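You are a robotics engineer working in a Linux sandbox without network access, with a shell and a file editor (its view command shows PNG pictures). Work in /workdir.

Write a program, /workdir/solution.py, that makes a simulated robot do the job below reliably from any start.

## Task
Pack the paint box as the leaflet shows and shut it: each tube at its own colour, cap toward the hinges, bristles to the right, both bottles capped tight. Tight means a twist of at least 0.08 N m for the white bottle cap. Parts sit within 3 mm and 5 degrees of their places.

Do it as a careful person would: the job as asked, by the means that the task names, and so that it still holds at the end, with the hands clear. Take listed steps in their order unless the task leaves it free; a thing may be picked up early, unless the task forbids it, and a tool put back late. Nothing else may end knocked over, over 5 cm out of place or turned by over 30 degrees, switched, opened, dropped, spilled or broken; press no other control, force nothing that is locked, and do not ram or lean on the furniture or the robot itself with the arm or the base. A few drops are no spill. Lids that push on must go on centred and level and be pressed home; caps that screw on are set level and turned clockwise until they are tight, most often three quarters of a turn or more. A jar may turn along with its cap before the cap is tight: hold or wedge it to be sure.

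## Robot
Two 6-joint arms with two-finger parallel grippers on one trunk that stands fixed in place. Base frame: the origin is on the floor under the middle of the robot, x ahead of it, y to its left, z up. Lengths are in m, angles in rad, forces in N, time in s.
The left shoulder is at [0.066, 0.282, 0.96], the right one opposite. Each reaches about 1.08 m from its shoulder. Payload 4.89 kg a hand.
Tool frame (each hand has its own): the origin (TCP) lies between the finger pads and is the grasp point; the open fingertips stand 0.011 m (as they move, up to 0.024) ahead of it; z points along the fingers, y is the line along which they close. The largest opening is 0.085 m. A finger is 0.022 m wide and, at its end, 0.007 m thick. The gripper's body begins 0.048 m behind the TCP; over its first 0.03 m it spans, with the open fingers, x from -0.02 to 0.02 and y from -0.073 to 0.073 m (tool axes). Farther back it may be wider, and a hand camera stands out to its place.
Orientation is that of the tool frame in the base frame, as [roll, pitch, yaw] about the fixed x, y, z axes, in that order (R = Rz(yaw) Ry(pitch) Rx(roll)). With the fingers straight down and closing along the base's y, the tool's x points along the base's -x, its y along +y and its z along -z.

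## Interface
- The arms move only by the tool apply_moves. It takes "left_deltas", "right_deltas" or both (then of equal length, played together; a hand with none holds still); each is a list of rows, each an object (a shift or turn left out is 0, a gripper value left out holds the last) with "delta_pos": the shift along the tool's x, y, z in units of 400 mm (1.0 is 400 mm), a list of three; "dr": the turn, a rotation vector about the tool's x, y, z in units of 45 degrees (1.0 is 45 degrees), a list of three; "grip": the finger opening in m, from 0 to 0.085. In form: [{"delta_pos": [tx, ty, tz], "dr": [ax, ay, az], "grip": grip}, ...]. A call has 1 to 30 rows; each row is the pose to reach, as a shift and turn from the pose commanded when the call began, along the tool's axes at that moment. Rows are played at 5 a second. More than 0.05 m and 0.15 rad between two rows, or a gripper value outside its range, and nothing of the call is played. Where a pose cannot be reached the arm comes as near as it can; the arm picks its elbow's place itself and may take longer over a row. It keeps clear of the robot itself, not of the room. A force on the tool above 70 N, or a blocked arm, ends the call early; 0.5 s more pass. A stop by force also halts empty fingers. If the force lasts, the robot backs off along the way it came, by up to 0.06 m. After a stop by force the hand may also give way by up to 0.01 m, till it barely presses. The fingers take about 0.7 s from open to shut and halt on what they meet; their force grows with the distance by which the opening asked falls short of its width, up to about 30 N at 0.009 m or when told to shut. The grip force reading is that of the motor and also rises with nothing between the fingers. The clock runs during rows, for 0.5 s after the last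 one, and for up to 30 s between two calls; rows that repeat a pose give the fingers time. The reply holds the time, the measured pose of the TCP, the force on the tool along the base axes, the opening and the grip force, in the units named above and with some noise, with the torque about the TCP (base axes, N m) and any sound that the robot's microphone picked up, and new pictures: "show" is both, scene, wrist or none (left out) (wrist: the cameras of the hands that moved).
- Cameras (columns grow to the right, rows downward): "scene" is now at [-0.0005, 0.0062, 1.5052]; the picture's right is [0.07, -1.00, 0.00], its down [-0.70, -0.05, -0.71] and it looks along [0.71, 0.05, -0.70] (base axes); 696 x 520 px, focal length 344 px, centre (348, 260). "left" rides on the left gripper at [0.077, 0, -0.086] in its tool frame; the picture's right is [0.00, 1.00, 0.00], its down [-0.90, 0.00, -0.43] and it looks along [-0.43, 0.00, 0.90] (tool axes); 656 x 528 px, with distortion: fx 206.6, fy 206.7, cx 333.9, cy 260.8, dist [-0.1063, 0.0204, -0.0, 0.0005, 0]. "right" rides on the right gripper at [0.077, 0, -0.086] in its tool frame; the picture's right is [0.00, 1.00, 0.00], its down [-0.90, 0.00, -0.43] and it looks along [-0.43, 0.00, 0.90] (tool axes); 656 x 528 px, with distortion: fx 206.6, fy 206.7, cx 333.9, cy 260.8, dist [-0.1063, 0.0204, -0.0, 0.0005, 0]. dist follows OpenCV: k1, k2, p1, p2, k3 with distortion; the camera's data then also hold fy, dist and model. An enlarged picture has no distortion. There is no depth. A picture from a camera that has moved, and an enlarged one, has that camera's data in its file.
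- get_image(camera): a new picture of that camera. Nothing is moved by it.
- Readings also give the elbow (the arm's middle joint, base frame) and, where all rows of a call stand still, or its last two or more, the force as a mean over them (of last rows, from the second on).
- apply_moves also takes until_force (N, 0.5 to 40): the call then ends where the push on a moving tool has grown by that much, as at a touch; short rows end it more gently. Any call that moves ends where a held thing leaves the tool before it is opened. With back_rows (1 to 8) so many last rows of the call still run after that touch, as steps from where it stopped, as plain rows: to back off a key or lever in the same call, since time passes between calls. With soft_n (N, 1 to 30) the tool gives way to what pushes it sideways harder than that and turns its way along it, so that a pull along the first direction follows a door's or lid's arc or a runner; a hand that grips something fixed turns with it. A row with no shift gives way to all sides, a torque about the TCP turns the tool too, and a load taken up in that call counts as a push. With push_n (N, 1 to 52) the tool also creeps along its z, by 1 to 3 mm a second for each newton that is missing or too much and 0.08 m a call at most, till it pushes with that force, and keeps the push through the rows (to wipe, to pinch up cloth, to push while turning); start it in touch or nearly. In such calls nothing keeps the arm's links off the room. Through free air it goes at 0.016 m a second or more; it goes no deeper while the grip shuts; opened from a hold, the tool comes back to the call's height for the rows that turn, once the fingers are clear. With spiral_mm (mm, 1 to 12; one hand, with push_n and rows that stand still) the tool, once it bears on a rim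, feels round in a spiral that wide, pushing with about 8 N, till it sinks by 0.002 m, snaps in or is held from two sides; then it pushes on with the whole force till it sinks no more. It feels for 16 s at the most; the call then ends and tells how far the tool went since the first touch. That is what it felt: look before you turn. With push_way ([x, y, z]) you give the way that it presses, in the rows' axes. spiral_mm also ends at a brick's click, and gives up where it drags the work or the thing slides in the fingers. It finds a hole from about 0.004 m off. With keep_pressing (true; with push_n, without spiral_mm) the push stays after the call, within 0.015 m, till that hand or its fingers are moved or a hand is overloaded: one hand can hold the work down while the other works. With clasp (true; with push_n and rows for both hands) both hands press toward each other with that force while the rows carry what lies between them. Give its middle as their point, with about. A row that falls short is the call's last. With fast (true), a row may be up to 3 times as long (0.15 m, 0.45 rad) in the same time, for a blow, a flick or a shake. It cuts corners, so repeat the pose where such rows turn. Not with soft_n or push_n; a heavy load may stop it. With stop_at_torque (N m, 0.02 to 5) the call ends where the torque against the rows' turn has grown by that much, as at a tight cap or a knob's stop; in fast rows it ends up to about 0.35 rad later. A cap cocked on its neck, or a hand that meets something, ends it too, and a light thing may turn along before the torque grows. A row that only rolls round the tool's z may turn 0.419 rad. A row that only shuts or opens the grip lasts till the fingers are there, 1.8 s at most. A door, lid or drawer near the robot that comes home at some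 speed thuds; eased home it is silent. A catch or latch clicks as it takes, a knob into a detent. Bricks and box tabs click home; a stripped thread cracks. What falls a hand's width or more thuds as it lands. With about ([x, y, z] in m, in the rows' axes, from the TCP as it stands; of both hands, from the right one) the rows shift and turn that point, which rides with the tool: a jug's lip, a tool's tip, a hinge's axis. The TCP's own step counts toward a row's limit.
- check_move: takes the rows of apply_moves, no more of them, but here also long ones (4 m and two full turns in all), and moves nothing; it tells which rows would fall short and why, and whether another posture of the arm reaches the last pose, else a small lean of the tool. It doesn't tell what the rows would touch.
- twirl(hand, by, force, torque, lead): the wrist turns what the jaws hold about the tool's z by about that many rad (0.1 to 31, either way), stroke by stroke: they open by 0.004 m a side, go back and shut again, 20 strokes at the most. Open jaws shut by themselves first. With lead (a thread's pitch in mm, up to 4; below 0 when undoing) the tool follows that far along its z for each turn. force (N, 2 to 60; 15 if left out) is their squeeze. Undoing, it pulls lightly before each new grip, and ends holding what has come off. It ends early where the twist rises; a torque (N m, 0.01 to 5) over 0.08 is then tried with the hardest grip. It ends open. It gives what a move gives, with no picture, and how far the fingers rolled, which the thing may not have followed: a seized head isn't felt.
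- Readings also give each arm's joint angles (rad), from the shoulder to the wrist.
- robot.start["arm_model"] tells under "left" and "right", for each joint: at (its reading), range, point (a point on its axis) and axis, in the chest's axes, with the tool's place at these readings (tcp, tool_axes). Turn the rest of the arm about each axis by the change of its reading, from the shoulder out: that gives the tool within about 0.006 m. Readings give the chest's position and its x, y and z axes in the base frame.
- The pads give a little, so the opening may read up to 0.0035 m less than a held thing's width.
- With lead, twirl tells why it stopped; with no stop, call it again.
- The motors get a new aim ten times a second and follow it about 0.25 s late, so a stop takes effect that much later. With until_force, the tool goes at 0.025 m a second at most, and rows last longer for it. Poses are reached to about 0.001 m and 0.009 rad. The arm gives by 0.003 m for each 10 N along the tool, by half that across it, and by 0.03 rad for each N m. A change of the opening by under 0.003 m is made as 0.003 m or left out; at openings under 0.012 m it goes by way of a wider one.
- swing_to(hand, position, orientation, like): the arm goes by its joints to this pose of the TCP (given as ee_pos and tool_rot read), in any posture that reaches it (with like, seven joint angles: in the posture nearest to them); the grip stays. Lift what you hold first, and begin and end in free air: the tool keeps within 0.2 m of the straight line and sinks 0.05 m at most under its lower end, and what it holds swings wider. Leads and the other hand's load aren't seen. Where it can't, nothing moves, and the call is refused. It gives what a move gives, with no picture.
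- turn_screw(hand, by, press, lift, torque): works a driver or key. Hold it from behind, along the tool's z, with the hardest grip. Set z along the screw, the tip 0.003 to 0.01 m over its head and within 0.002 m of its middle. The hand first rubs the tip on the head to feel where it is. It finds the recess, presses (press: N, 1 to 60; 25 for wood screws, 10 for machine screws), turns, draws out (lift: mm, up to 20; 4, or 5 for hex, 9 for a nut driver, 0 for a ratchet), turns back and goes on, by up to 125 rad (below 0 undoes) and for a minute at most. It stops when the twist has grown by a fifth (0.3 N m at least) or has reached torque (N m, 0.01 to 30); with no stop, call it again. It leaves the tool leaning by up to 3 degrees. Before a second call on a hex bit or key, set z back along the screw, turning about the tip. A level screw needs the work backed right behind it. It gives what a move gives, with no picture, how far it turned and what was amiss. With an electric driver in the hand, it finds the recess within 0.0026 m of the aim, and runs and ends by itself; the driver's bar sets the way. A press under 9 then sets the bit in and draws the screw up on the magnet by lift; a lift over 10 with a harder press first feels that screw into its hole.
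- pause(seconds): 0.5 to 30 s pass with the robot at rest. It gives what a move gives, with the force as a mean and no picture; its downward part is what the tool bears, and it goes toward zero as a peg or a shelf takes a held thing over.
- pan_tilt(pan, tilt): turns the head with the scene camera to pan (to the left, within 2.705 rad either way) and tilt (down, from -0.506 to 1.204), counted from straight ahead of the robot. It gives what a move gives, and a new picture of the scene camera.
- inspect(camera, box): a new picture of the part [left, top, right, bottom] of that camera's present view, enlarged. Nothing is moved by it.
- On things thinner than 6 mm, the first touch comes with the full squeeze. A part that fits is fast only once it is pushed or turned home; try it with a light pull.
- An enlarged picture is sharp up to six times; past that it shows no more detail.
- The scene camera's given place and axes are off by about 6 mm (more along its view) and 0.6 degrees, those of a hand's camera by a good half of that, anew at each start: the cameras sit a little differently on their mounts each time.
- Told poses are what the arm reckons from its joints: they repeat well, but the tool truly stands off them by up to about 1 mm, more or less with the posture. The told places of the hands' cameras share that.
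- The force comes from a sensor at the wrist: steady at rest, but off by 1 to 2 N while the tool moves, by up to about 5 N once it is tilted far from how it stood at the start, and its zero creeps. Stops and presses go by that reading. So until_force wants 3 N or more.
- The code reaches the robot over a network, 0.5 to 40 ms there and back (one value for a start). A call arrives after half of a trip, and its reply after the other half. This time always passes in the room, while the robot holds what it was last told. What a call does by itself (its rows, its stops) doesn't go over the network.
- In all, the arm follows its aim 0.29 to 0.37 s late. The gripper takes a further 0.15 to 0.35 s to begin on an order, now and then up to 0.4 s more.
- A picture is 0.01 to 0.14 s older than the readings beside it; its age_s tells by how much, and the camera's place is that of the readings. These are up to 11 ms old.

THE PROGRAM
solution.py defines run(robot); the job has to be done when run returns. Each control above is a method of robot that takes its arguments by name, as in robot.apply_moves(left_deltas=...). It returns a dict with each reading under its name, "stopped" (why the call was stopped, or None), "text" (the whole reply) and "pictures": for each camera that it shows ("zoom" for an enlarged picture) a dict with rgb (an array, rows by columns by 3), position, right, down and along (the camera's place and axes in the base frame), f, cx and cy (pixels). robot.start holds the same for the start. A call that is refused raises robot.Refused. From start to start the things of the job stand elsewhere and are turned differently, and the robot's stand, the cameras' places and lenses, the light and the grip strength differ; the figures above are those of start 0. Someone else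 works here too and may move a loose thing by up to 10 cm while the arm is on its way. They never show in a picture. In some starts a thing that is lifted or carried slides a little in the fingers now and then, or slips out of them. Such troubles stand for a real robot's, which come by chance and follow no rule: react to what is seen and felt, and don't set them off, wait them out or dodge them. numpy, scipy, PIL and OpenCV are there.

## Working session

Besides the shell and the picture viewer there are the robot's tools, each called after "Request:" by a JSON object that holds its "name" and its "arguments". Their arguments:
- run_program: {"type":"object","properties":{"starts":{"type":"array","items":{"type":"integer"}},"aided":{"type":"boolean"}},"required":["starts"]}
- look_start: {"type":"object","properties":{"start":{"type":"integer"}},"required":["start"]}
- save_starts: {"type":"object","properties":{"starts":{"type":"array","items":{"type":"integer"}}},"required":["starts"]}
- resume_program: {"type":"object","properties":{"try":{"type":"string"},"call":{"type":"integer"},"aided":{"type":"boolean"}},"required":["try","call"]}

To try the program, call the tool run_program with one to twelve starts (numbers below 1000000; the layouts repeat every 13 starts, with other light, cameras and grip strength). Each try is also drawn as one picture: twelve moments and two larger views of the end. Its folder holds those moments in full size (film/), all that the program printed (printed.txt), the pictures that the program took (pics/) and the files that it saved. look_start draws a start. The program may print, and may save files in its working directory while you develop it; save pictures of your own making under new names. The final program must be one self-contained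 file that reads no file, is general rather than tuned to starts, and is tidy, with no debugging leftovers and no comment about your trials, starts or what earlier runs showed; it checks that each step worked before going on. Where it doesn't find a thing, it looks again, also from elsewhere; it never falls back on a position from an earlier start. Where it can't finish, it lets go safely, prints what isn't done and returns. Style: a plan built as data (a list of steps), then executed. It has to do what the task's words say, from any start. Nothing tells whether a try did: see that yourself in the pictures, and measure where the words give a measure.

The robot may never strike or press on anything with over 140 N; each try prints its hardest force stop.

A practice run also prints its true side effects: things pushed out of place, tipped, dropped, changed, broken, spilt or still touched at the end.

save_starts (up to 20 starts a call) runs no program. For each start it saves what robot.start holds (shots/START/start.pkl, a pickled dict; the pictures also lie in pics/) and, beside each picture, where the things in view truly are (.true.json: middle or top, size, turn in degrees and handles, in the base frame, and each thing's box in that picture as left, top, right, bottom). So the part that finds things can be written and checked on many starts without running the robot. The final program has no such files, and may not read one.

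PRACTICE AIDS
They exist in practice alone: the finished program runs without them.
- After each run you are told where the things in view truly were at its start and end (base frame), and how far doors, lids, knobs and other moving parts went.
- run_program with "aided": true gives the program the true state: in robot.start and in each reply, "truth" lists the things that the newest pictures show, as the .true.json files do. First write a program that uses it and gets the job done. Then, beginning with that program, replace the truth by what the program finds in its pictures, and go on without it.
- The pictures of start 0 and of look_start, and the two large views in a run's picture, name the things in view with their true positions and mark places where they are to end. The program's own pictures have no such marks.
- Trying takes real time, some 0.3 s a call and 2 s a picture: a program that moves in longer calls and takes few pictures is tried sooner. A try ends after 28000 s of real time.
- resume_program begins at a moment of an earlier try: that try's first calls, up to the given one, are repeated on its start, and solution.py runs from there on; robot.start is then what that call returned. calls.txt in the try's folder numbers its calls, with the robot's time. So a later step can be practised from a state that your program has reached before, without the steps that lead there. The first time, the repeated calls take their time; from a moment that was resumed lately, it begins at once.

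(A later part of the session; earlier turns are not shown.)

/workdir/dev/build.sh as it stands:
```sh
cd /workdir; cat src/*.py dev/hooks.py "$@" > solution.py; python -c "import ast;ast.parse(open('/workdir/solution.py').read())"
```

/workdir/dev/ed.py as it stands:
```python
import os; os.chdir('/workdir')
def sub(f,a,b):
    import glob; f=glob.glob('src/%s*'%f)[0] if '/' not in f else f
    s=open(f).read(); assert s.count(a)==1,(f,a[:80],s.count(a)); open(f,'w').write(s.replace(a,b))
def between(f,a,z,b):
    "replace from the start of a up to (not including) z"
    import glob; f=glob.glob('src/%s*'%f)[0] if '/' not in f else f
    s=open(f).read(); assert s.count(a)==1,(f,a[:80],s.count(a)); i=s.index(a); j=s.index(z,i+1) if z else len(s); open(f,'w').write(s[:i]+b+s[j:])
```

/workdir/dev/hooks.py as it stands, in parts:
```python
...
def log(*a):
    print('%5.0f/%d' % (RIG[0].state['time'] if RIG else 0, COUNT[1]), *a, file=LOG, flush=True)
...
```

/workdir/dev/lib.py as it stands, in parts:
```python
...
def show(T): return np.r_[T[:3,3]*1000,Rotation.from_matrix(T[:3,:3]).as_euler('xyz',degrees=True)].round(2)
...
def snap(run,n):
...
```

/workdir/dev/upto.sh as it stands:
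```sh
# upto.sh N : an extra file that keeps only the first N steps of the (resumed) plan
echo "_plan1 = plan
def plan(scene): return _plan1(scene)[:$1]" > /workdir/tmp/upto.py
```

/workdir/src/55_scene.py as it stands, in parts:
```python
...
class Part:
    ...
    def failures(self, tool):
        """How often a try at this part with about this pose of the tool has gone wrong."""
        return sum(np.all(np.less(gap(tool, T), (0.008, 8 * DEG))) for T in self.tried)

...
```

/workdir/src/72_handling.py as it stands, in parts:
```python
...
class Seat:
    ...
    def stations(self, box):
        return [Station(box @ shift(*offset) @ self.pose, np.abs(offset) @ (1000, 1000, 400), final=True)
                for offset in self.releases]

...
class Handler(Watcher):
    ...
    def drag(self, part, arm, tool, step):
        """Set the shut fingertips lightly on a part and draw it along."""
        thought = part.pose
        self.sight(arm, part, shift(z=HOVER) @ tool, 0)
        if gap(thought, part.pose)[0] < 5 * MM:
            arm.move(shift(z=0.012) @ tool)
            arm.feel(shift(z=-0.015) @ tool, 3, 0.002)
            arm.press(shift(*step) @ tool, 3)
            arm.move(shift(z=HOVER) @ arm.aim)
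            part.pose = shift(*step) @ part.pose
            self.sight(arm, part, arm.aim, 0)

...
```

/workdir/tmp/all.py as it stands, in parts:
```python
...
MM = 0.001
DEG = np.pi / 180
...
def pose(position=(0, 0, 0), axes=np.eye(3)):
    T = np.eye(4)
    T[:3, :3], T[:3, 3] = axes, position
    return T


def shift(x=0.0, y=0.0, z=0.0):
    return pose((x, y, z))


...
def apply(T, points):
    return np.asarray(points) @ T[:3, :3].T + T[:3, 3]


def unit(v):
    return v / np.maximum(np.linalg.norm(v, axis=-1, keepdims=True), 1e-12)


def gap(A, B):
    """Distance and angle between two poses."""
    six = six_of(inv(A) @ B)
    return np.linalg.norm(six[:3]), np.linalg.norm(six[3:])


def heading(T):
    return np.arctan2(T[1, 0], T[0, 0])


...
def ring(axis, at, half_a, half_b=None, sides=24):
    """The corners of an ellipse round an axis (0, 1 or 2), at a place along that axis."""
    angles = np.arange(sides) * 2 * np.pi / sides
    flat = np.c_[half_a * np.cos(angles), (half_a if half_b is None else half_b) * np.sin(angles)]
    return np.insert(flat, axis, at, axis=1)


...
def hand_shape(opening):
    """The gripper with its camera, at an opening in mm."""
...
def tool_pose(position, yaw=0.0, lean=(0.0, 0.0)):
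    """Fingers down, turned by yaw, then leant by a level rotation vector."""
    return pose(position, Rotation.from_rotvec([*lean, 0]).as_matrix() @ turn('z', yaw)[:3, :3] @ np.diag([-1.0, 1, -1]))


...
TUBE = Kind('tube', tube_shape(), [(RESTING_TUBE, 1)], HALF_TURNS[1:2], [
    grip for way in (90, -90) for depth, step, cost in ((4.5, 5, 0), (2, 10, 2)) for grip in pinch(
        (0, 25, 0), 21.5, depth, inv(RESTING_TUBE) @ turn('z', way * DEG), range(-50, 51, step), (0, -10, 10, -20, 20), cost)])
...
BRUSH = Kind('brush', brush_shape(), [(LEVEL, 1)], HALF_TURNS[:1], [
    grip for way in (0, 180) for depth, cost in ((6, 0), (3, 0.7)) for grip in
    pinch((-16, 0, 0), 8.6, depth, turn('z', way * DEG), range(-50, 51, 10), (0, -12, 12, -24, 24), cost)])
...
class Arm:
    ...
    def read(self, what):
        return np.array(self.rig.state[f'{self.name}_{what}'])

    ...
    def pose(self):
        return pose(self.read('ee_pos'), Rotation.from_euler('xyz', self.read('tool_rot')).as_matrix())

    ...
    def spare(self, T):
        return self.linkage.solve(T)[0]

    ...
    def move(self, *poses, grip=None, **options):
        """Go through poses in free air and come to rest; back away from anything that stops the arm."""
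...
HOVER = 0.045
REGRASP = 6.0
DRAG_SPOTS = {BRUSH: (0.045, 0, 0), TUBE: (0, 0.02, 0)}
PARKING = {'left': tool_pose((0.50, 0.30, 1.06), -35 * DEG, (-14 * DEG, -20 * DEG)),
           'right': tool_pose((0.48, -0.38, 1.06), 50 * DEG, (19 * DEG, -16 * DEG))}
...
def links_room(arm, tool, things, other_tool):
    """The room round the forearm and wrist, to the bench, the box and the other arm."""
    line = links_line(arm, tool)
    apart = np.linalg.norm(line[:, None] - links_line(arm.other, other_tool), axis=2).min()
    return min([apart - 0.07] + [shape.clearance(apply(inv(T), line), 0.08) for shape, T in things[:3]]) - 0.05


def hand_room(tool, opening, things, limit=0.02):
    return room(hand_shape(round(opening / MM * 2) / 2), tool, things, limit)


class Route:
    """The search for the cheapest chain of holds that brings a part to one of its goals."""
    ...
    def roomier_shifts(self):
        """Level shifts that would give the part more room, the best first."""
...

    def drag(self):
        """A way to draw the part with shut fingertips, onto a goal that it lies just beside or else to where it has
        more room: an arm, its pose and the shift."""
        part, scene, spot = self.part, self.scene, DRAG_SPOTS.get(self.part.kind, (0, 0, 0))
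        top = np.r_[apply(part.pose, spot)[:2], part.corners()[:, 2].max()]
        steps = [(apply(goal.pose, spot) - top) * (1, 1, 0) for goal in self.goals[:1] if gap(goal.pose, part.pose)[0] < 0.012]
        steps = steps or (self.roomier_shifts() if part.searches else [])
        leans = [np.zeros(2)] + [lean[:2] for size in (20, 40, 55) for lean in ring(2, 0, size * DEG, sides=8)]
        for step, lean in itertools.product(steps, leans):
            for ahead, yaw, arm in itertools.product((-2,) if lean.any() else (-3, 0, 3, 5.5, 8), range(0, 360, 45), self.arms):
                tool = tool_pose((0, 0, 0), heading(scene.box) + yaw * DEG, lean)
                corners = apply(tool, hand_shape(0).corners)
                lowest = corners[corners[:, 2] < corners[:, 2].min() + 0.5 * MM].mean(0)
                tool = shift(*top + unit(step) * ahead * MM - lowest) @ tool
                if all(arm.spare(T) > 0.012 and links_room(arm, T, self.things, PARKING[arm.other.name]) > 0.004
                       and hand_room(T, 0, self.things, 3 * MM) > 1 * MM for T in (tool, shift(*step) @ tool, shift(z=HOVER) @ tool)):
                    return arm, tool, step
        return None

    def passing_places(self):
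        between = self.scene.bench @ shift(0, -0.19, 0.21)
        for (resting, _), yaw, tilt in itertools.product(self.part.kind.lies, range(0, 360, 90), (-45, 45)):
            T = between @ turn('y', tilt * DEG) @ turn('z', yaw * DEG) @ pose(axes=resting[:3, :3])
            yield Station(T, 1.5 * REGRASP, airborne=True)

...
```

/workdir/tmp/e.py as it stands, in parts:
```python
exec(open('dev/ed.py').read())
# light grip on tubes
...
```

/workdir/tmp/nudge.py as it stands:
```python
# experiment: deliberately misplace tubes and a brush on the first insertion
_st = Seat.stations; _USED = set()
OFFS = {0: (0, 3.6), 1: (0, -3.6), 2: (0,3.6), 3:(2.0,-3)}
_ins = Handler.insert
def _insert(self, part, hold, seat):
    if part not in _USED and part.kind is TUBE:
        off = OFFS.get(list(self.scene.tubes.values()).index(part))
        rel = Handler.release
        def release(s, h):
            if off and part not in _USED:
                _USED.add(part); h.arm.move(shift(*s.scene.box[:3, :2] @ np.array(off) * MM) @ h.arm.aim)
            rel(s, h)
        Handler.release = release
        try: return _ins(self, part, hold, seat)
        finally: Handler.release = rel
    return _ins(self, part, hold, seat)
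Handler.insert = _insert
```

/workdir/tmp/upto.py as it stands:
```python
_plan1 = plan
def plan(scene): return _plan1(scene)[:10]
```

Request:
{"name": "run_program", "arguments": {"starts": [40,43], "aided": true}}

```text
start 40: the program ran to its end; ended at 462 s after 310 calls; force stops 0; side effects: none; picture: runs/033_start40/film.png
truly, at the start (base frame, m): walnut paint box middle [0.822, 0.012, 0.771], turned -91.0 degrees; small white paint tube middle [0.891, 0.347, 0.758], turned -86.0 degrees; small yellow paint tube middle [0.75, 0.29, 0.758], turned -86.0 degrees; small ochre paint tube middle [0.888, 0.225, 0.758], turned -91.0 degrees; small orange paint tube middle [0.753, 0.412, 0.758], turned -96.0 degrees; small crimson paint tube middle [0.89, 0.286, 0.758], turned -96.0 degrees; small violet paint tube middle [0.748, 0.229, 0.758], turned -96.0 degrees; small blue paint tube middle [0.751, 0.351, 0.758], turned -91.0 degrees; small umber paint tube middle [0.909, 0.46, 0.746], turned 105.0 degrees; tube keeper bar middle [0.663, 0.101, 0.759], turned -93.0 degrees; box divider middle [0.893, -0.385, 0.767], turned -91.0 degrees; box dipper middle [0.936, -0.472, 0.755], turned 53.0 degrees; square medium bottle middle [0.902, -0.219, 0.777], turned -121.0 degrees; square medium bottle middle [0.91, -0.324, 0.777], turned -166.0 degrees; short black brush middle [0.685, -0.29, 0.768], turned -91.0 degrees; short black brush middle [0.725, -0.291, 0.768], turned -91.0 degrees
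truly, at the end (base frame, m): walnut paint box middle [0.822, 0.012, 0.771], turned -91.0 degrees; small white paint tube middle [0.875, 0.136, 0.764], turned -91.0 degrees; small yellow paint tube middle [0.75, 0.29, 0.758], turned -86.0 degrees; small ochre paint tube middle [0.888, 0.225, 0.758], turned -91.0 degrees; small orange paint tube middle [0.753, 0.412, 0.758], turned -96.0 degrees; small crimson paint tube middle [0.89, 0.286, 0.758], turned -96.0 degrees; small violet paint tube middle [0.748, 0.229, 0.758], turned -96.0 degrees; small blue paint tube middle [0.751, 0.351, 0.758], turned -91.0 degrees; small umber paint tube middle [0.909, 0.46, 0.746], turned 105.0 degrees; tube keeper bar middle [0.663, 0.101, 0.759], turned -93.0 degrees; box divider middle [0.893, -0.385, 0.767], turned -91.0 degrees; box dipper middle [0.936, -0.472, 0.755], turned 53.0 degrees; square medium bottle middle [0.902, -0.219, 0.777], turned -121.0 degrees; square medium bottle middle [0.91, -0.324, 0.777], turned -166.0 degrees; short black brush middle [0.685, -0.29, 0.768], turned -91.0 degrees; short black brush middle [0.725, -0.291, 0.768], turned -91.0 degrees
Stopped, as the white tube is not in its place. Not done: lay the white tube in its slot; lay the yellow tube in its slot; lay the ochre tube in its slot; lay the orange tube in its slot; lay the crimson tube in its slot; lay the violet tube in its slot; lay the blue tube in its slot; lay the umber tube in its slot

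start 43: the program ran to its end; ended at 441 s after 308 calls; force stops 0; side effects: none; picture: runs/033_start43/film.png
truly, at the start (base frame, m): walnut paint box middle [0.829, 0.116, 0.771], turned -92.0 degrees; small white paint tube middle [0.9, 0.451, 0.758], turned -87.0 degrees; small yellow paint tube middle [0.758, 0.395, 0.758], turned -87.0 degrees; small ochre paint tube middle [0.896, 0.329, 0.758], turned -92.0 degrees; small orange paint tube middle [0.762, 0.517, 0.758], turned -97.0 degrees; small crimson paint tube middle [0.898, 0.39, 0.758], turned -97.0 degrees; small violet paint tube middle [0.756, 0.334, 0.758], turned -97.0 degrees; small blue paint tube middle [0.76, 0.456, 0.758], turned -92.0 degrees; small umber paint tube middle [0.902, 0.512, 0.758], turned -92.0 degrees; tube keeper bar middle [0.67, 0.103, 0.759], turned 81.0 degrees; box divider middle [0.896, -0.281, 0.767], turned -92.0 degrees; box dipper middle [0.61, -0.232, 0.755], turned 35.0 degrees; square medium bottle middle [0.927, -0.102, 0.777], turned -92.0 degrees; square medium bottle middle [0.924, -0.18, 0.777], turned 17.0 degrees; short black brush middle [0.689, -0.184, 0.768], turned -92.0 degrees; short black brush middle [0.729, -0.186, 0.768], turned -92.0 degrees
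truly, at the end (base frame, m): walnut paint box middle [0.829, 0.116, 0.771], turned -92.0 degrees; small white paint tube middle [0.882, 0.241, 0.764], turned -92.0 degrees; small yellow paint tube middle [0.758, 0.395, 0.758], turned -87.0 degrees; small ochre paint tube middle [0.896, 0.329, 0.758], turned -92.0 degrees; small orange paint tube middle [0.762, 0.517, 0.758], turned -97.0 degrees; small crimson paint tube middle [0.898, 0.39, 0.758], turned -97.0 degrees; small violet paint tube middle [0.756, 0.334, 0.758], turned -97.0 degrees; small blue paint tube middle [0.76, 0.456, 0.758], turned -92.0 degrees; small umber paint tube middle [0.902, 0.512, 0.758], turned -92.0 degrees; tube keeper bar middle [0.67, 0.103, 0.759], turned 81.0 degrees; box divider middle [0.896, -0.281, 0.767], turned -92.0 degrees; box dipper middle [0.61, -0.232, 0.755], turned 35.0 degrees; square medium bottle middle [0.927, -0.102, 0.777], turned -92.0 degrees; square medium bottle middle [0.924, -0.18, 0.777], turned 17.0 degrees; short black brush middle [0.689, -0.184, 0.768], turned -92.0 degrees; short black brush middle [0.729, -0.186, 0.768], turned -92.0 degrees
Stopped, as the white tube is not in its place. Not done: lay the white tube in its slot; lay the yellow tube in its slot; lay the ochre tube in its slot; lay the orange tube in its slot; lay the crimson tube in its slot; lay the violet tube in its slot; lay the blue tube in its slot; lay the umber tube in its slot
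```

```bash
cd /workdir; sed -n '/== step 2/,$p' runs/033_start40/log.txt | cut -c1-170 | head -90
```

```text
   16/12 == step 2 lay the white tube in its slot
   16/12 route white tube 0s l(0.92,0.35) y4 l-1/-4 o12 c0.0 | l(0.90,0.14) y-1 l-0/-5 o3 c0.9
   53/17   settled v8 white tube [80, 80, 79] [ 0.2  0.2  1.9  1.2  1.1 -0.3]
   53/17     err [0.3 0.3 0.4]
   57/19   feel 0.6 [-0.3  0.1  0.6] [0.7 1.  0.4]
   58/20   jaws 20.8 -> 21.6 0.3 [0.7 1.1 0.4]
   61/22   jaws 33.5 -> 33.7 0.0 [0.8 1.  0.3]
   63/23   jaws 20.5 -> 21.6 1.6 [0.9 0.9 0.4]
   65/25 route white tube 0s l(0.90,0.14) y-1 l-0/-5 o3 c0.9
   68/27   box v9 True [ 0.1 -0.6 -0.1  0.   0.  -0.1]
   68/28   load v10 [73, 74] [0.1 0.1 0.4 0.1 0.  0. ] err [ 0.3  0.1 -0.1]
   70/30   box v11 True [ 0.3  0.3 -0.3  0.  -0.   0. ]
   70/31   load v12 [79, 78] [-0.2 -0.1  0.3  0.  -0.   0. ] err [ 0.8  0.3 -0.2]
   78/36   feel 0.0 [0.4 0.1 0. ] [-0.1  0.3  0. ]
   81/38   jaws 24.4 -> 24.4 0.1 [0.3 0.3 0.1]
   82/40   box v13 True [ 0.2  0.1 -0.4  0.  -0.  -0. ]
   85/44   box v15 True [-0.3 -0.2  0.1  0.  -0.  -0. ]
   85/44   settled v15 white tube [80, 80, 80] [ 0.2 -0.1 -0.1  0.1 -0.1 -0.1]
   85/44     err [ 0.6  0.1 -0.2]
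   85/44 seated white tube False [80] [ 0.9  4.1 -0.1 -0.   0.   0.3] err [ 0.6  0.1 -0.2]
   85/44 route white tube 2s 
   85/44   drag ('left', array([892.5, 136.4, 801.7, 180. ,   0. ,  88.6]), array([-4.1,  0.9, -0. ]))
   92/48   box v17 True [-0.7  0.   2.2 -0.  -0.   0.1]
   92/48   settled v17 white tube [77, 77, 68] [ 0.1  0.  -0.3  0.  -0.  -0.1]
   92/48     err [0.6 0.9 1.6]
   97/50    > apply_moves stopped in row 10 (left hand): touch
   97/50   feel 13.8 [ 0.   0.7 13.8] [-0.9  0.5  1.1]
   99/51   press [ 0.2 -0.2 -2.6] [-0.3  0.8  2.4] [-0.  -0.1  0. ]
  103/56   box v19 True [ 0.  -0.1 -0.4  0.   0.  -0.1]
  103/56   settled v19 white tube [54, 78, 69] [ 1.   3.9 -0.8 -0.   0.   0.1]
  103/56     err [0.5 0.6 1. ]
  103/56 seated white tube False [69] [ 1.1  4.  -0.6 -0.   0.   0.3] err [0.5 0.6 1. ]
  103/56 route white tube 2s 
  103/56   drag ('left', array([892.4, 137. , 803. , 180. ,   0. ,  88.5]), array([-4. ,  1.1, -0. ]))
  109/60   box v21 True [ 0.2  0.2  0.4 -0.   0.   0.1]
  109/60   settled v21 white tube [77, 77, 68] [ 0.1  0.1 -0.2  0.  -0.  -0. ]
  109/60     err [0.7 0.4 1.3]
  114/62    > apply_moves stopped in row 10 (left hand): touch
  114/62   feel 12.4 [ 0.1 -0.4 12.4] [0.  0.3 0.8]
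  116/63   press [ 0.3 -0.1 -4.1] [-0.1 -0.4  2.9] [-0.1  0.  -0. ]
  120/68   box v23 True [ 0.1  0.1 -0.5  0.  -0.  -0. ]
  120/68   settled v23 white tube [56, 78, 73] [ 1.3  3.8 -0.7  0.   0.   0. ]
  120/68     err [0.6 0.1 0.6]
  120/68 seated white tube False [73] [ 1.4  3.9 -0.9 -0.   0.1  0.3] err [0.6 0.1 0.6]
  120/68 route white tube 2s 
  120/68   drag ('left', array([ 892.6,  136.7,  802.6, -180. ,    0. ,   88.6]), array([-4. ,  1.4, -0. ]))
  126/72   box v25 True [ 0.2  0.1 -0.8 -0.   0.   0.1]
  126/72   settled v25 white tube [67, 68, 65] [ 0.  -0.1 -0.2  0.  -0.  -0.2]
  126/72     err [ 0.4 -0.  -0.5]
  131/74    > apply_moves stopped in row 10 (left hand): touch
  131/74   feel 12.6 [-0.1  0.2 12.6] [0.3 0.2 1.6]
  133/75   press [ 0.3 -0.5 -3.5] [0.7 1.3 2.7] [-0.1  0.  -0. ]
  137/80   box v27 True [-0.1  0.2  0.3  0.  -0.   0. ]
  137/80   settled v27 white tube [54, 76, 76] [ 1.4  4.  -0.7 -0.   0.   0.2]
  137/80     err [ 0.7 -0.1 -0.3]
  137/80 seated white tube False [76] [ 1.5  3.9 -1.3 -0.   0.   0.3] err [ 0.7 -0.1 -0.3]
  137/80 route white tube 2s 
  137/80   drag ('left', array([892.7, 136.7, 801.6, 180. ,   0. ,  88.7]), array([-4. ,  1.5, -0. ]))
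  143/84   box v29 True [-0.2 -0.3  1.1 -0.  -0.  -0. ]
  143/84   settled v29 white tube [78, 77, 76] [ 0.1  0.2 -0.2  0.  -0.  -0. ]
  143/84     err [0.6 0.  0.6]
  148/86    > apply_moves stopped in row 9 (left hand): touch
  148/86   feel 14.1 [ 0.1  0.  14.1] [-0.3  0.6  1.6]
  150/87   press [-0.2 -0.7 -2.5] [0.4 0.5 1.7] [-0.   0.1  0. ]
  154/92   box v31 True [ 0.1  0.1 -1.   0.   0.  -0. ]
  154/92   settled v31 white tube [55, 77, 75] [ 1.4  3.8 -0.5 -0.   0.   0.1]
  154/92     err [ 0.6 -0.  -0.4]
  154/92 seated white tube False [75] [ 1.6  3.9 -1.5 -0.   0.1  0.3] err [ 0.6 -0.  -0.4]
  154/92 route white tube 2s 
  154/92   drag ('left', array([892.6, 136.7, 801.6, 180. ,   0. ,  88.6]), array([-4. ,  1.5, -0. ]))
  160/96   box v33 True [-0.1 -0.2  0.6 -0.  -0.  -0.1]
  160/96   settled v33 white tube [79, 79, 79] [ 0.   0.1 -0.1  0.   0.   0. ]
  160/96     err [0.7 0.  0.1]
  165/98    > apply_moves stopped in row 9 (left hand): touch
  165/98   feel 13.7 [-0.  -0.2 13.7] [0.4 0.  0.9]
  167/99   press [-0.2  0.2 -2.5] [0.  0.3 3.1] [0. 0. 0.]
  171/104   box v35 True [ 0.1 -0.1 -0.2  0.   0.   0. ]
  171/104   settled v35 white tube [57, 77, 77] [ 1.6  3.9 -0.6 -0.  -0.  -0.1]
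  171/104     err [ 0.5 -0.1 -0.2]
  171/104 seated white tube False [77] [ 1.7  3.9 -1.7 -0.   0.   0.3] err [ 0.5 -0.1 -0.2]
  171/104 route white tube 2s 
  171/104   drag ('left', array([892.5, 136.7, 801.8, 180. ,   0. ,  88.6]), array([-4. ,  1.7, -0. ]))
  177/108   box v37 True [-0.2  0.1  0.4 -0.  -0.  -0. ]
  177/108   settled v37 white tube [78, 78, 78] [-0.1  0.1 -0.1  0.   0.   0. ]
  177/108     err [0.7 0.1 0.2]
  182/110    > apply_moves stopped in row 10 (left hand): touch
  182/110   feel 13.3 [-0.   0.  13.3] [0.2 1.  1.2]
  185/111   press [ 0.   0.  -2.9] [ 0.6 -0.2  2.6] [-0.2  0.   0. ]
  188/116   box v39 True [ 0.1  0.3 -0.6 -0.   0.   0.1]
  188/116   settled v39 white tube [53, 76, 75] [ 1.6  3.9 -0.4 -0.  -0.  -0. ]
```

```bash
cd /workdir; grep -B1 "  drag (" runs/0[012]*/log.txt | grep -v "^--" | cut -c1-170 | awk 'NR<=40'; sed -n '/== step 2/,$p' runs/033_start43/log.txt | grep "seated\|drag\|jaws" | cut -c1-150 | head -12
```

```text
runs/019_start1/log.txt-  264/182 route umber tube 1s 
runs/019_start1/log.txt:  264/182   drag ('left', array([909.1, 459.9, 777. , 180. ,   0. , 180. ]), array([-15.,  26.,   0.]))
runs/019_start8/log.txt-  739/465 route bottle 0s 
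runs/019_start8/log.txt:  739/465   drag ('right', array([1019. , -107.1,  797.9,  149.3,   27. ,  172.5]), array([ -0., -30.,   0.]))
runs/020_start1/log.txt-  264/182 route umber tube 1s 
runs/020_start1/log.txt:  264/182   drag ('left', array([909. , 460.1, 776.7, 180. ,   0. , 180. ]), array([-15.,  26.,   0.]))
runs/021_start21/log.txt-  319/179 route ochre tube 1s 
runs/021_start21/log.txt:  319/179   drag ('left', array([ 896.7,  335.7,  789.7, -160. ,    0. , -180. ]), array([-30.,   0.,   0.]))
runs/021_start21/log.txt-  352/193 route ochre tube 1s 
runs/021_start21/log.txt:  352/193   drag ('left', array([ 897. ,  335.6,  789.2, -160. ,    0. , -180. ]), array([-30.,   0.,   0.]))
runs/021_start21/log.txt-  386/207 route ochre tube 1s 
runs/021_start21/log.txt:  386/207   drag ('left', array([ 897. ,  335.5,  789.4, -160. ,    0. , -180. ]), array([-30.,   0.,   0.]))
runs/021_start21/log.txt-  740/454 route bottle 0s 
runs/021_start21/log.txt:  740/454   drag ('right', array([1014.4,  -96.7,  796. , -180. ,   40. , -180. ]), array([ -0., -30.,   0.]))
runs/021_start25/log.txt-  290/163 route ochre tube 1s 
runs/021_start25/log.txt:  290/163   drag ('left', array([ 889.6,  241.2,  789.4, -160. ,    0. , -180. ]), array([-30.,   0.,   0.]))
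runs/021_start25/log.txt-  323/177 route ochre tube 1s 
runs/021_start25/log.txt:  323/177   drag ('left', array([ 890.2,  241.2,  789. , -160. ,    0. , -180. ]), array([-30.,   0.,   0.]))
runs/021_start25/log.txt-  356/191 route ochre tube 1s 
runs/021_start25/log.txt:  356/191   drag ('left', array([ 889.9,  241.1,  789.4, -160. ,    0. , -180. ]), array([-30.,   0.,   0.]))
runs/021_start25/log.txt-  388/205 route ochre tube 1s 
runs/021_start25/log.txt:  388/205   drag ('left', array([ 890.2,  241.4,  789.1, -160. ,    0. , -180. ]), array([-30.,   0.,   0.]))
runs/021_start25/log.txt-  421/219 route ochre tube 1s 
runs/021_start25/log.txt:  421/219   drag ('left', array([ 890.2,  241.3,  789.4, -160. ,    0. , -180. ]), array([-30.,   0.,   0.]))
runs/021_start25/log.txt-  453/233 route ochre tube 1s 
runs/021_start25/log.txt:  453/233   drag ('left', array([ 890.6,  241.4,  789. , -160. ,    0. , -180. ]), array([-30.,   0.,   0.]))
runs/021_start25/log.txt-  486/247 route ochre tube 1s 
runs/021_start25/log.txt:  486/247   drag ('left', array([ 890.4,  241.2,  789.4, -160. ,    0. , -180. ]), array([-30.,   0.,   0.]))
runs/021_start25/log.txt-  518/261 route ochre tube 1s 
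runs/021_start25/log.txt:  518/261   drag ('left', array([ 890.5,  241.3,  789. , -160. ,    0. , -180. ]), array([-30.,   0.,   0.]))
runs/021_start25/log.txt-  550/275 route ochre tube 1s 
runs/021_start25/log.txt:  550/275   drag ('left', array([ 890.9,  241.3,  789. , -160. ,    0. , -180. ]), array([-30.,   0.,   0.]))
runs/021_start25/log.txt-  582/289 route ochre tube 1s 
runs/021_start25/log.txt:  582/289   drag ('left', array([ 890.7,  241.3,  789.2, -160. ,    0. , -180. ]), array([-30.,   0.,   0.]))
runs/021_start25/log.txt-  616/303 route ochre tube 1s 
runs/021_start25/log.txt:  616/303   drag ('left', array([ 890.9,  241.4,  789.1, -160. ,    0. , -180. ]), array([-30.,   0.,   0.]))
runs/022_start26/log.txt-  693/452 route brush 3s 
runs/022_start26/log.txt:  693/452   drag ('left', array([ 696.2,   26.5,  796.8, -180. ,   55. , -180. ]), array([-26.,  15.,   0.]))
runs/022_start26/log.txt-  726/466 route brush 2s 
runs/022_start26/log.txt:  726/466   drag ('left', array([ 698.1,   27.6,  786.1, -180. ,   40. , -180. ]), array([-15.,  26.,   0.]))
   60/21   jaws 20.8 -> 21.6 1.8 [-0.2 -0.1  0.5]
   78/36   jaws 24.4 -> 24.3 0.0 [-0.4 -0.5 -0.2]
   82/42 seated white tube False [80] [ 0.5  3.7  0.1 -0.  -0.  -0.2] err [ 1.3 -0.1  1. ]
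   82/42   drag ('left', array([900.1, 240.8, 802.9, 180. ,   0. ,  88.2]), array([-3.6,  0.6, -0. ]))
   99/54 seated white tube False [67] [ 0.6  3.5 -0.4 -0.  -0.  -0.3] err [1.1 1.  2.4]
   99/54   drag ('left', array([899.9, 241.9, 804.4, 180. ,   0. ,  88.2]), array([-3.5,  0.8, -0. ]))
  116/66 seated white tube False [74] [ 0.9  3.6 -1.1 -0.  -0.  -0.3] err [1.3 0.6 1.7]
  116/66   drag ('left', array([900.2, 241.7, 803.7, 180. ,   0. ,  88.3]), array([-3.7,  1.1, -0. ]))
  132/78 seated white tube False [75] [ 0.9  3.5 -1.1 -0.  -0.  -0.2] err [1.3 0.3 1.2]
  132/78   drag ('left', array([900.3, 241.5, 803.1, 180. ,   0. ,  88.3]), array([-3.6,  1.1, -0. ]))
  148/90 seated white tube False [74] [ 0.9  3.6 -1.2  0.  -0.  -0.2] err [1.4 0.4 1.6]
  148/90   drag ('left', array([900.3, 241.6, 803.5, 180. ,   0. ,  88.2]), array([-3.7,  1.1, -0. ]))
```

```bash
cd /workdir; python - <<'P'
exec(open('dev/ed.py').read())
between('60','    def drag(self):','    def passing_places','''    def fingertip_poses(self, step):
        """Poses at which shut fingertips get a purchase on the part, to draw it by a shift.

        A brush would roll away except at its flat ferrule, and a tube goes toward its tail only if hooked by its shoulder.
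        """
        part, way = self.part, unit(step)
        hooked = part.kind is TUBE and way @ part.pose[:3, 1] < -0.5
        spot = np.r_[apply(part.pose, (0.045 * (part.kind is BRUSH), 0.029 * hooked, 0))[:2], part.corners()[:, 2].max()]
        leans = [lean for size in (20, 40, 55) for lean in ring(2, 0, size * DEG, sides=8) if not hooked or abs(unit(lean) @ way) < 0.4]
        for lean in [np.zeros(3)] * (not hooked) + leans:
            for ahead, yaw in itertools.product((-2,) if lean.any() else (-3, 0, 3, 5.5, 8), range(0, 360, 45)):
                tool = tool_pose((0, 0, 0), heading(self.scene.box) + yaw * DEG, lean[:2])
                corners = apply(tool, hand_shape(0).corners)
                yield shift(*spot + way * ahead * MM - corners[corners[:, 2] < corners[:, 2].min() + 0.5 * MM].mean(0)) @ tool

    def drag(self):
        """A way to draw the part onto a goal that it lies just beside, or else to more room: an arm, its pose and the shift."""
        part = self.part
        steps = [(goal.pose - part.pose)[:3, 3] * (1, 1, 0) for goal in self.goals[:1] if gap(goal.pose, part.pose)[0] < 0.012]
        for step in steps or (self.roomier_shifts() if part.searches else []):
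            for tool, arm in itertools.product(self.fingertip_poses(step), self.arms):
                if part.failures(tool) < 2 and all(
                        arm.spare(T) > 0.012 and links_room(arm, T, self.things, PARKING[arm.other.name]) > 0.004
                        and hand_room(T, 0, self.things, 3 * MM) > 1 * MM for T in (tool, shift(*step) @ tool, shift(z=HOVER) @ tool)):
                    return arm, tool, step
        return None

''')
sub('60',"DRAG_SPOTS = {BRUSH: (0.045, 0, 0), TUBE: (0, 0.02, 0)}\n","")
sub('72','''            arm.move(shift(z=0.012) @ tool)
''','''            part.tried.append(tool)
            arm.move(shift(z=0.012) @ tool)
''')
P
sed -n '/def drag(self, part/,/def advance/p' src/72_handling.py; sh dev/upto.sh 7; sh dev/build.sh tmp/nudge.py tmp/upto.py; cat > dev/t53.py <<'P'
exec(open('/workdir/dev/lib.py').read())
pk=snap('028_start41',10); S=pk.scene
steps=plan(S)
for i in (0,3,7):
  for off in ((0,4),(0,-4),(3,0),(-3,1)):
    _,_,part,seat=steps[2+i]; keep=part.pose
    part.pose=S.box@shift(off[0]*MM,off[1]*MM)@seat.pose; t=time.time()
    d=Route(S,pk.rig.arms,part,seat.stations(S.box)).drag(); print(part.name,off,d and (d[0].name,show(d[1]).round()),round(time.time()-t,1)); part.pose=keep
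P
python dev/t53.py
```

```text
    def drag(self, part, arm, tool, step):
        """Set the shut fingertips lightly on a part and draw it along."""
        thought = part.pose
        self.sight(arm, part, shift(z=HOVER) @ tool, 0)
        if gap(thought, part.pose)[0] < 5 * MM:
            part.tried.append(tool)
            arm.move(shift(z=0.012) @ tool)
            arm.feel(shift(z=-0.015) @ tool, 3, 0.002)
            arm.press(shift(*step) @ tool, 3)
            arm.move(shift(z=HOVER) @ arm.aim)
            part.pose = shift(*step) @ part.pose
            self.sight(arm, part, arm.aim, 0)

    def advance(self, part, goals, seat=None):
white tube (0, 4) ('left', array([896., 137., 801., 140.,  -0.,  90.])) 0.1
white tube (0, -4) ('left', array([864., 137., 802., 180.,   0.,  90.])) 0.0
white tube (3, 0) ('left', array([872., 131., 802., 180.,   0.,  90.])) 0.0
white tube (-3, 1) ('left', array([873., 143., 802., 180.,   0.,  90.])) 0.0
orange tube (0, 4) ('left', array([896.,  28., 801., 140.,  -0.,  90.])) 0.0
orange tube (0, -4) ('left', array([864.,  28., 802., 180.,   0.,  90.])) 0.0
orange tube (3, 0) ('left', array([871.,  22., 802., 180.,   0.,  90.])) 0.0
orange tube (-3, 1) ('left', array([873.,  34., 802., 180.,   0.,  90.])) 0.0
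umber tube (0, 4) ('left', array([ 896., -117.,  801.,  140.,   -0.,   90.])) 0.0
umber tube (0, -4) ('right', array([ 864., -117.,  802.,  180.,    0.,   90.])) 0.0
umber tube (3, 0) ('right', array([ 871., -123.,  802.,  180.,    0.,   90.])) 0.0
umber tube (-3, 1) ('right', array([ 873., -111.,  802.,  180.,    0.,   90.])) 0.0
```

Request:
{"name": "run_program", "arguments": {"starts": [43], "aided": true}}

```text
start 43: the program ran to its end; ended at 605 s after 418 calls; force stops 0; side effects: none; picture: runs/034_start43/film.png
truly, at the start (base frame, m): walnut paint box middle [0.829, 0.116, 0.771], turned -92.0 degrees; small white paint tube middle [0.9, 0.451, 0.758], turned -87.0 degrees; small yellow paint tube middle [0.758, 0.395, 0.758], turned -87.0 degrees; small ochre paint tube middle [0.896, 0.329, 0.758], turned -92.0 degrees; small orange paint tube middle [0.762, 0.517, 0.758], turned -97.0 degrees; small crimson paint tube middle [0.898, 0.39, 0.758], turned -97.0 degrees; small violet paint tube middle [0.756, 0.334, 0.758], turned -97.0 degrees; small blue paint tube middle [0.76, 0.456, 0.758], turned -92.0 degrees; small umber paint tube middle [0.902, 0.512, 0.758], turned -92.0 degrees; tube keeper bar middle [0.67, 0.103, 0.759], turned 81.0 degrees; box divider middle [0.896, -0.281, 0.767], turned -92.0 degrees; box dipper middle [0.61, -0.232, 0.755], turned 35.0 degrees; square medium bottle middle [0.927, -0.102, 0.777], turned -92.0 degrees; square medium bottle middle [0.924, -0.18, 0.777], turned 17.0 degrees; short black brush middle [0.689, -0.184, 0.768], turned -92.0 degrees; short black brush middle [0.729, -0.186, 0.768], turned -92.0 degrees
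truly, at the end (base frame, m): walnut paint box middle [0.829, 0.116, 0.771], turned -92.0 degrees; small white paint tube middle [0.88, 0.241, 0.764], turned -92.0 degrees; small yellow paint tube middle [0.877, 0.205, 0.764], turned -92.0 degrees; small ochre paint tube middle [0.876, 0.168, 0.764], turned -91.0 degrees; small orange paint tube middle [0.875, 0.133, 0.764], turned -92.0 degrees; small crimson paint tube middle [0.874, 0.097, 0.764], turned -91.0 degrees; small violet paint tube middle [0.756, 0.334, 0.758], turned -97.0 degrees; small blue paint tube middle [0.76, 0.456, 0.758], turned -92.0 degrees; small umber paint tube middle [0.902, 0.512, 0.758], turned -92.0 degrees; tube keeper bar middle [0.67, 0.103, 0.759], turned 81.0 degrees; box divider middle [0.896, -0.281, 0.767], turned -92.0 degrees; box dipper middle [0.61, -0.232, 0.755], turned 35.0 degrees; square medium bottle middle [0.927, -0.102, 0.777], turned -92.0 degrees; square medium bottle middle [0.924, -0.18, 0.777], turned 17.0 degrees; short black brush middle [0.689, -0.184, 0.768], turned -92.0 degrees; short black brush middle [0.729, -0.186, 0.768], turned -92.0 degrees
there is no way to move the white tube
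```

```bash
cd /workdir; sed -n '/== step 2/,$p' runs/034_start43/log.txt | grep "seated\|drag\|press\|TROUBLE\|step\|route.*|" | cut -c1-135 | head -70
```

```text
   17/12 == step 2 lay the white tube in its slot
   17/12 route white tube 1s l(0.93,0.46) y5 l0/-5 o12 c0.0 | l(0.90,0.24) y-2 l-0/-5 o3 c0.9
   80/41 seated white tube False [80] [ 1.1  3.3  0.2 -0.   0.1  0.3] err [0.8 0.1 0.9]
   80/41   drag ('left', array([902.9, 238.5, 801.5, 140. ,  -1.1,  88.7]), array([-3.2,  1.2,  0. ]))
   94/48   press [-0.1  0.1 -3.5] [ 0.3 -0.9  3.6] [0.1 0.1 0.1]
   98/53 seated white tube False [73] [ 1.6  2.9 -0.6 -0.   0.1  0.3] err [1.3 0.8 1.7]
   98/53   drag ('left', array([906.3, 242.9, 805. , 148.5,  26.1,  80.7]), array([-3. ,  1.7,  0. ]))
  110/60   press [ 0.5  0.5 -6.1] [0.  0.6 3.4] [ 0.1 -0.1  0.1]
  114/65 seated white tube False [77] [ 1.5  2.8 -0.4 -0.   0.1  0.3] err [1.5 0.3 0.6]
  114/65   drag ('left', array([906.5, 242.3, 803.9, 148.5,  26.1,  80.7]), array([-2.8,  1.6,  0. ]))
  125/72   press [ 0.4  0.5 -4.4] [-0.8 -0.6  3.3] [ 0.  -0.2  0.1]
  129/77 seated white tube False [77] [ 1.5  2.8 -0.3 -0.   0.   0.1] err [1.7 0.4 0.9]
  129/77   drag ('left', array([ 906.7,  242.4,  804.1, -148.5,  -26.1,  -99.3]), array([-2.8,  1.5,  0. ]))
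  146/85   press [ 0.4  0.3 -4.6] [-1.1 -0.5  3.1] [ 0.  -0.2  0.1]
  150/90 seated white tube False [80] [ 1.   2.9 -0.3 -0.   0.   0.1] err [1.7 0.3 1.1]
  150/90   drag ('left', array([902.8, 238.5, 801.7, 140. ,  -1.1,  88.7]), array([-2.9,  1.1,  0. ]))
  167/98   press [ 0.8 -0.3 -3.5] [ 0.9 -1.7  2.3] [ 0.1 -0.1  0.1]
  171/103 seated white tube False [75] [ 1.7  3.  -1.  -0.   0.1  0.3] err [1.5 0.7 1.6]
  171/103   drag ('left', array([ 906.4,  242.7,  804.8, -148.5,  -26.1,  -99.3]), array([-3. ,  1.8,  0. ]))
  188/111   press [ 0.4  0.2 -5.7] [-0.4 -0.4  2.3] [-0.  -0.2  0.1]
  192/116 seated white tube False [78] [ 1.   2.9 -0.7 -0.   0.   0.2] err [1.5 0.2 0.8]
  192/116   drag ('left', array([ 902.6,  238.6,  801.3, -140. ,    1.1,  -91.3]), array([-2.9,  1.1,  0. ]))
  203/123   press [ 0.5  0.  -3.3] [ 0.7 -2.   2.7] [ 0.1 -0.   0.1]
  207/128 seated white tube False [75] [ 1.2  2.9 -0.2 -0.   0.1  0.6] err [1.8 0.1 1.1]
  207/128   drag None
  207/128 TROUBLE there is no way to move the white tube [75, 75] [75, 75]
  221/135 seated white tube False [6] [ 1.7  2.7  0.  -0.   0.1  0.5] err [1.4 0.2 0.6]
  221/135   drag ('left', array([ 905.2,  245.7,  801.1, -140. ,    1.1, -136.3]), array([-2.6,  1.8,  0. ]))
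  238/142   press [ 0.8 -0.8 -2.7] [ 0.7 -1.8  2.8] [-0.1 -0.2  0.1]
  241/147 seated white tube True [79] [0.2 1.2 0.3 0.  0.  0.1] err [ 1.  -0.3  0.8]
  241/147 == step 3 lay the yellow tube in its slot
  241/147 route yellow tube 0s l(0.78,0.40) y3 l0/-5 o12 c0.0 | l(0.90,0.20) y-2 l-0/-5 o6 c0.7
  279/180 seated yellow tube False [88] [ 0.3 -3.2  1.1 -0.  -0.  -0.1] err [1.1 0.5 1. ]
  279/180 route yellow tube 2s l(0.90,0.20) y-2 l-0/-0 o4 c3.9 | l(0.61,0.21) y88 l-0/-0 o6 c2.3 | l(0.61,0.21) y88 l5/-0 o12 c0.3 | l(
  295/192 route yellow tube 1s l(0.61,0.21) y88 l0/-0 o6 c0.3 | l(0.61,0.21) y88 l5/-0 o12 c0.3 | l(0.90,0.20) y-2 l-0/-5 o6 c0.7
  309/196 route yellow tube 0s l(0.61,0.21) y88 l5/-0 o12 c0.3 | l(0.90,0.20) y-2 l-0/-5 o6 c0.7
  340/222 seated yellow tube True [87] [-0.5 -0.4  0.9  0.4 -0.2  0.3] err [1.  0.7 0.7]
  340/222 == step 4 lay the ochre tube in its slot
  340/222 route ochre tube 0s l(0.92,0.33) y-2 l-0/-10 o12 c0.1 | l(0.90,0.17) y-2 l-0/-10 o6 c0.7
  376/254 seated ochre tube False [84] [-0.4  3.2  0.1 -0.   0.   0.4] err [1.6 0.5 0.6]
  376/254   drag ('left', array([900.8, 168.7, 801.2, 140. ,  -1.1,  88.6]), array([-3.1, -0.3,  0. ]))
  390/261   press [-0.3  0.2 -3.4] [ 1.5 -0.7  3.1] [ 0.1 -0.   0.1]
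  394/266 seated ochre tube False [87] [-0.6  2.8  0.4  0.   0.1  0.4] err [1.4 0.6 1.2]
  394/266   drag ('left', array([900.6, 169.1, 801.8, 140. ,  -1.1,  88.6]), array([-2.7, -0.6,  0. ]))
  406/273   press [ 0.8  0.3 -3.5] [ 1.1 -0.3  2.8] [ 0.1 -0.1  0. ]
  410/278 seated ochre tube False [88] [-0.4  2.8  0.3  0.   0.1  0.7] err [1.2 0.3 1. ]
  410/278   drag ('left', array([ 900.4,  168.8,  801.6, -140. ,    1.1,  -91.3]), array([-2.8, -0.4,  0. ]))
  428/286   press [ 0.2  0.2 -3.5] [ 0.9 -0.6  2.3] [ 0.1 -0.   0. ]
  432/291 seated ochre tube False [86] [0.6 2.7 0.3 0.  0.1 1. ] err [ 1.2 -0.1  1.4]
  432/291   drag ('left', array([ 900.3,  167.8,  802. , -140. ,    1.1,  -91.3]), array([-2.6,  0.7,  0. ]))
  443/298   press [ 0.6  0.1 -3.8] [ 0.9 -1.5  2.6] [ 0.1 -0.   0.1]
  447/303 seated ochre tube False [88] [0.6 2.8 0.1 0.  0.2 1.2] err [ 1.6 -0.1  1.1]
  447/303   drag ('left', array([897.6, 166.3, 801.6, 133.9,  34.2, 118.4]), array([-2.7,  0.7,  0. ]))
  463/310   press [ 0.6 -0.2 -3.6] [3.6 0.1 3.5] [ 0.1 -0.1  0. ]
  467/315 seated ochre tube True [66] [ 0.1 -0.   0.5 -0.   0.2  1.3] err [1.6 0.7 0.9]
  467/315 == step 5 lay the orange tube in its slot
  467/315 route orange tube 0s l(0.79,0.52) y-6 l-0/-5 o12 c0.0 | l(0.90,0.13) y-2 l-0/-5 o6 c0.7
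  505/347 seated orange tube False [87] [ 2.4 -2.3  1.1 -0.  -0.1 -0.4] err [0.5 0.  0.6]
  505/347 route orange tube 3s l(0.90,0.13) y-2 l0/-0 o12 c2.9 | l(0.61,0.15) y88 l-0/-0 o6 c2.3 | l(0.61,0.15) y88 l5/-0 o12 c0.3 | l(
  522/359 route orange tube 1s l(0.61,0.15) y88 l-0/-0 o6 c0.3 | l(0.61,0.15) y88 l5/-0 o12 c0.3 | l(0.90,0.13) y-2 l-0/-5 o6 c0.7
  535/363 route orange tube 0s l(0.61,0.15) y88 l5/-0 o12 c0.3 | l(0.90,0.13) y-2 l-0/-5 o6 c0.7
  567/389 seated orange tube True [86] [-0.1  0.3  0.7  0.3 -0.  -0.1] err [1.5 0.5 0.8]
  567/389 == step 6 lay the crimson tube in its slot
  567/389 route crimson tube 0s l(0.92,0.39) y-7 l-1/-5 o12 c0.0 | l(0.90,0.10) y-2 l-0/-5 o6 c0.8
  600/416 seated crimson tube True [85] [-0.2  0.   0.7  0.3  0.   0.7] err [0.9 0.9 0.8]
```

```bash
cd /workdir; python - <<'P'
exec(open('dev/ed.py').read())
sub('60','''        for step in steps or (self.roomier_shifts() if part.searches else []):
''','''        for step in [step + unit(step) * LOST_MOTION for step in steps] or (self.roomier_shifts() if part.searches else []):
''')
sub('60',"REGRASP = 6.0\n","REGRASP = 6.0\nLOST_MOTION = 1.5 * MM\n")
P
sh dev/build.sh; cat > dev/rep.sh <<'P'
# rep.sh run: the notable lines of a log
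cd /workdir; for r in runs/$1*; do echo "##### $r $(tail -1 $r/log.txt | cut -c1-10)"; grep "TROUBLE\|seated.*False\|drag\|find_near\|heard\|left the tool\|blocked\|lid v\|slid\|above 70" $r/log.txt | grep -v "seated cap False \[[0-9]*\] \[ *-\?[01]\.[0-9]* *-\?[01]\." | uniq | cut -c1-${2:-130} | head -${3:-14}; done
P
```

```text
(no output)
```

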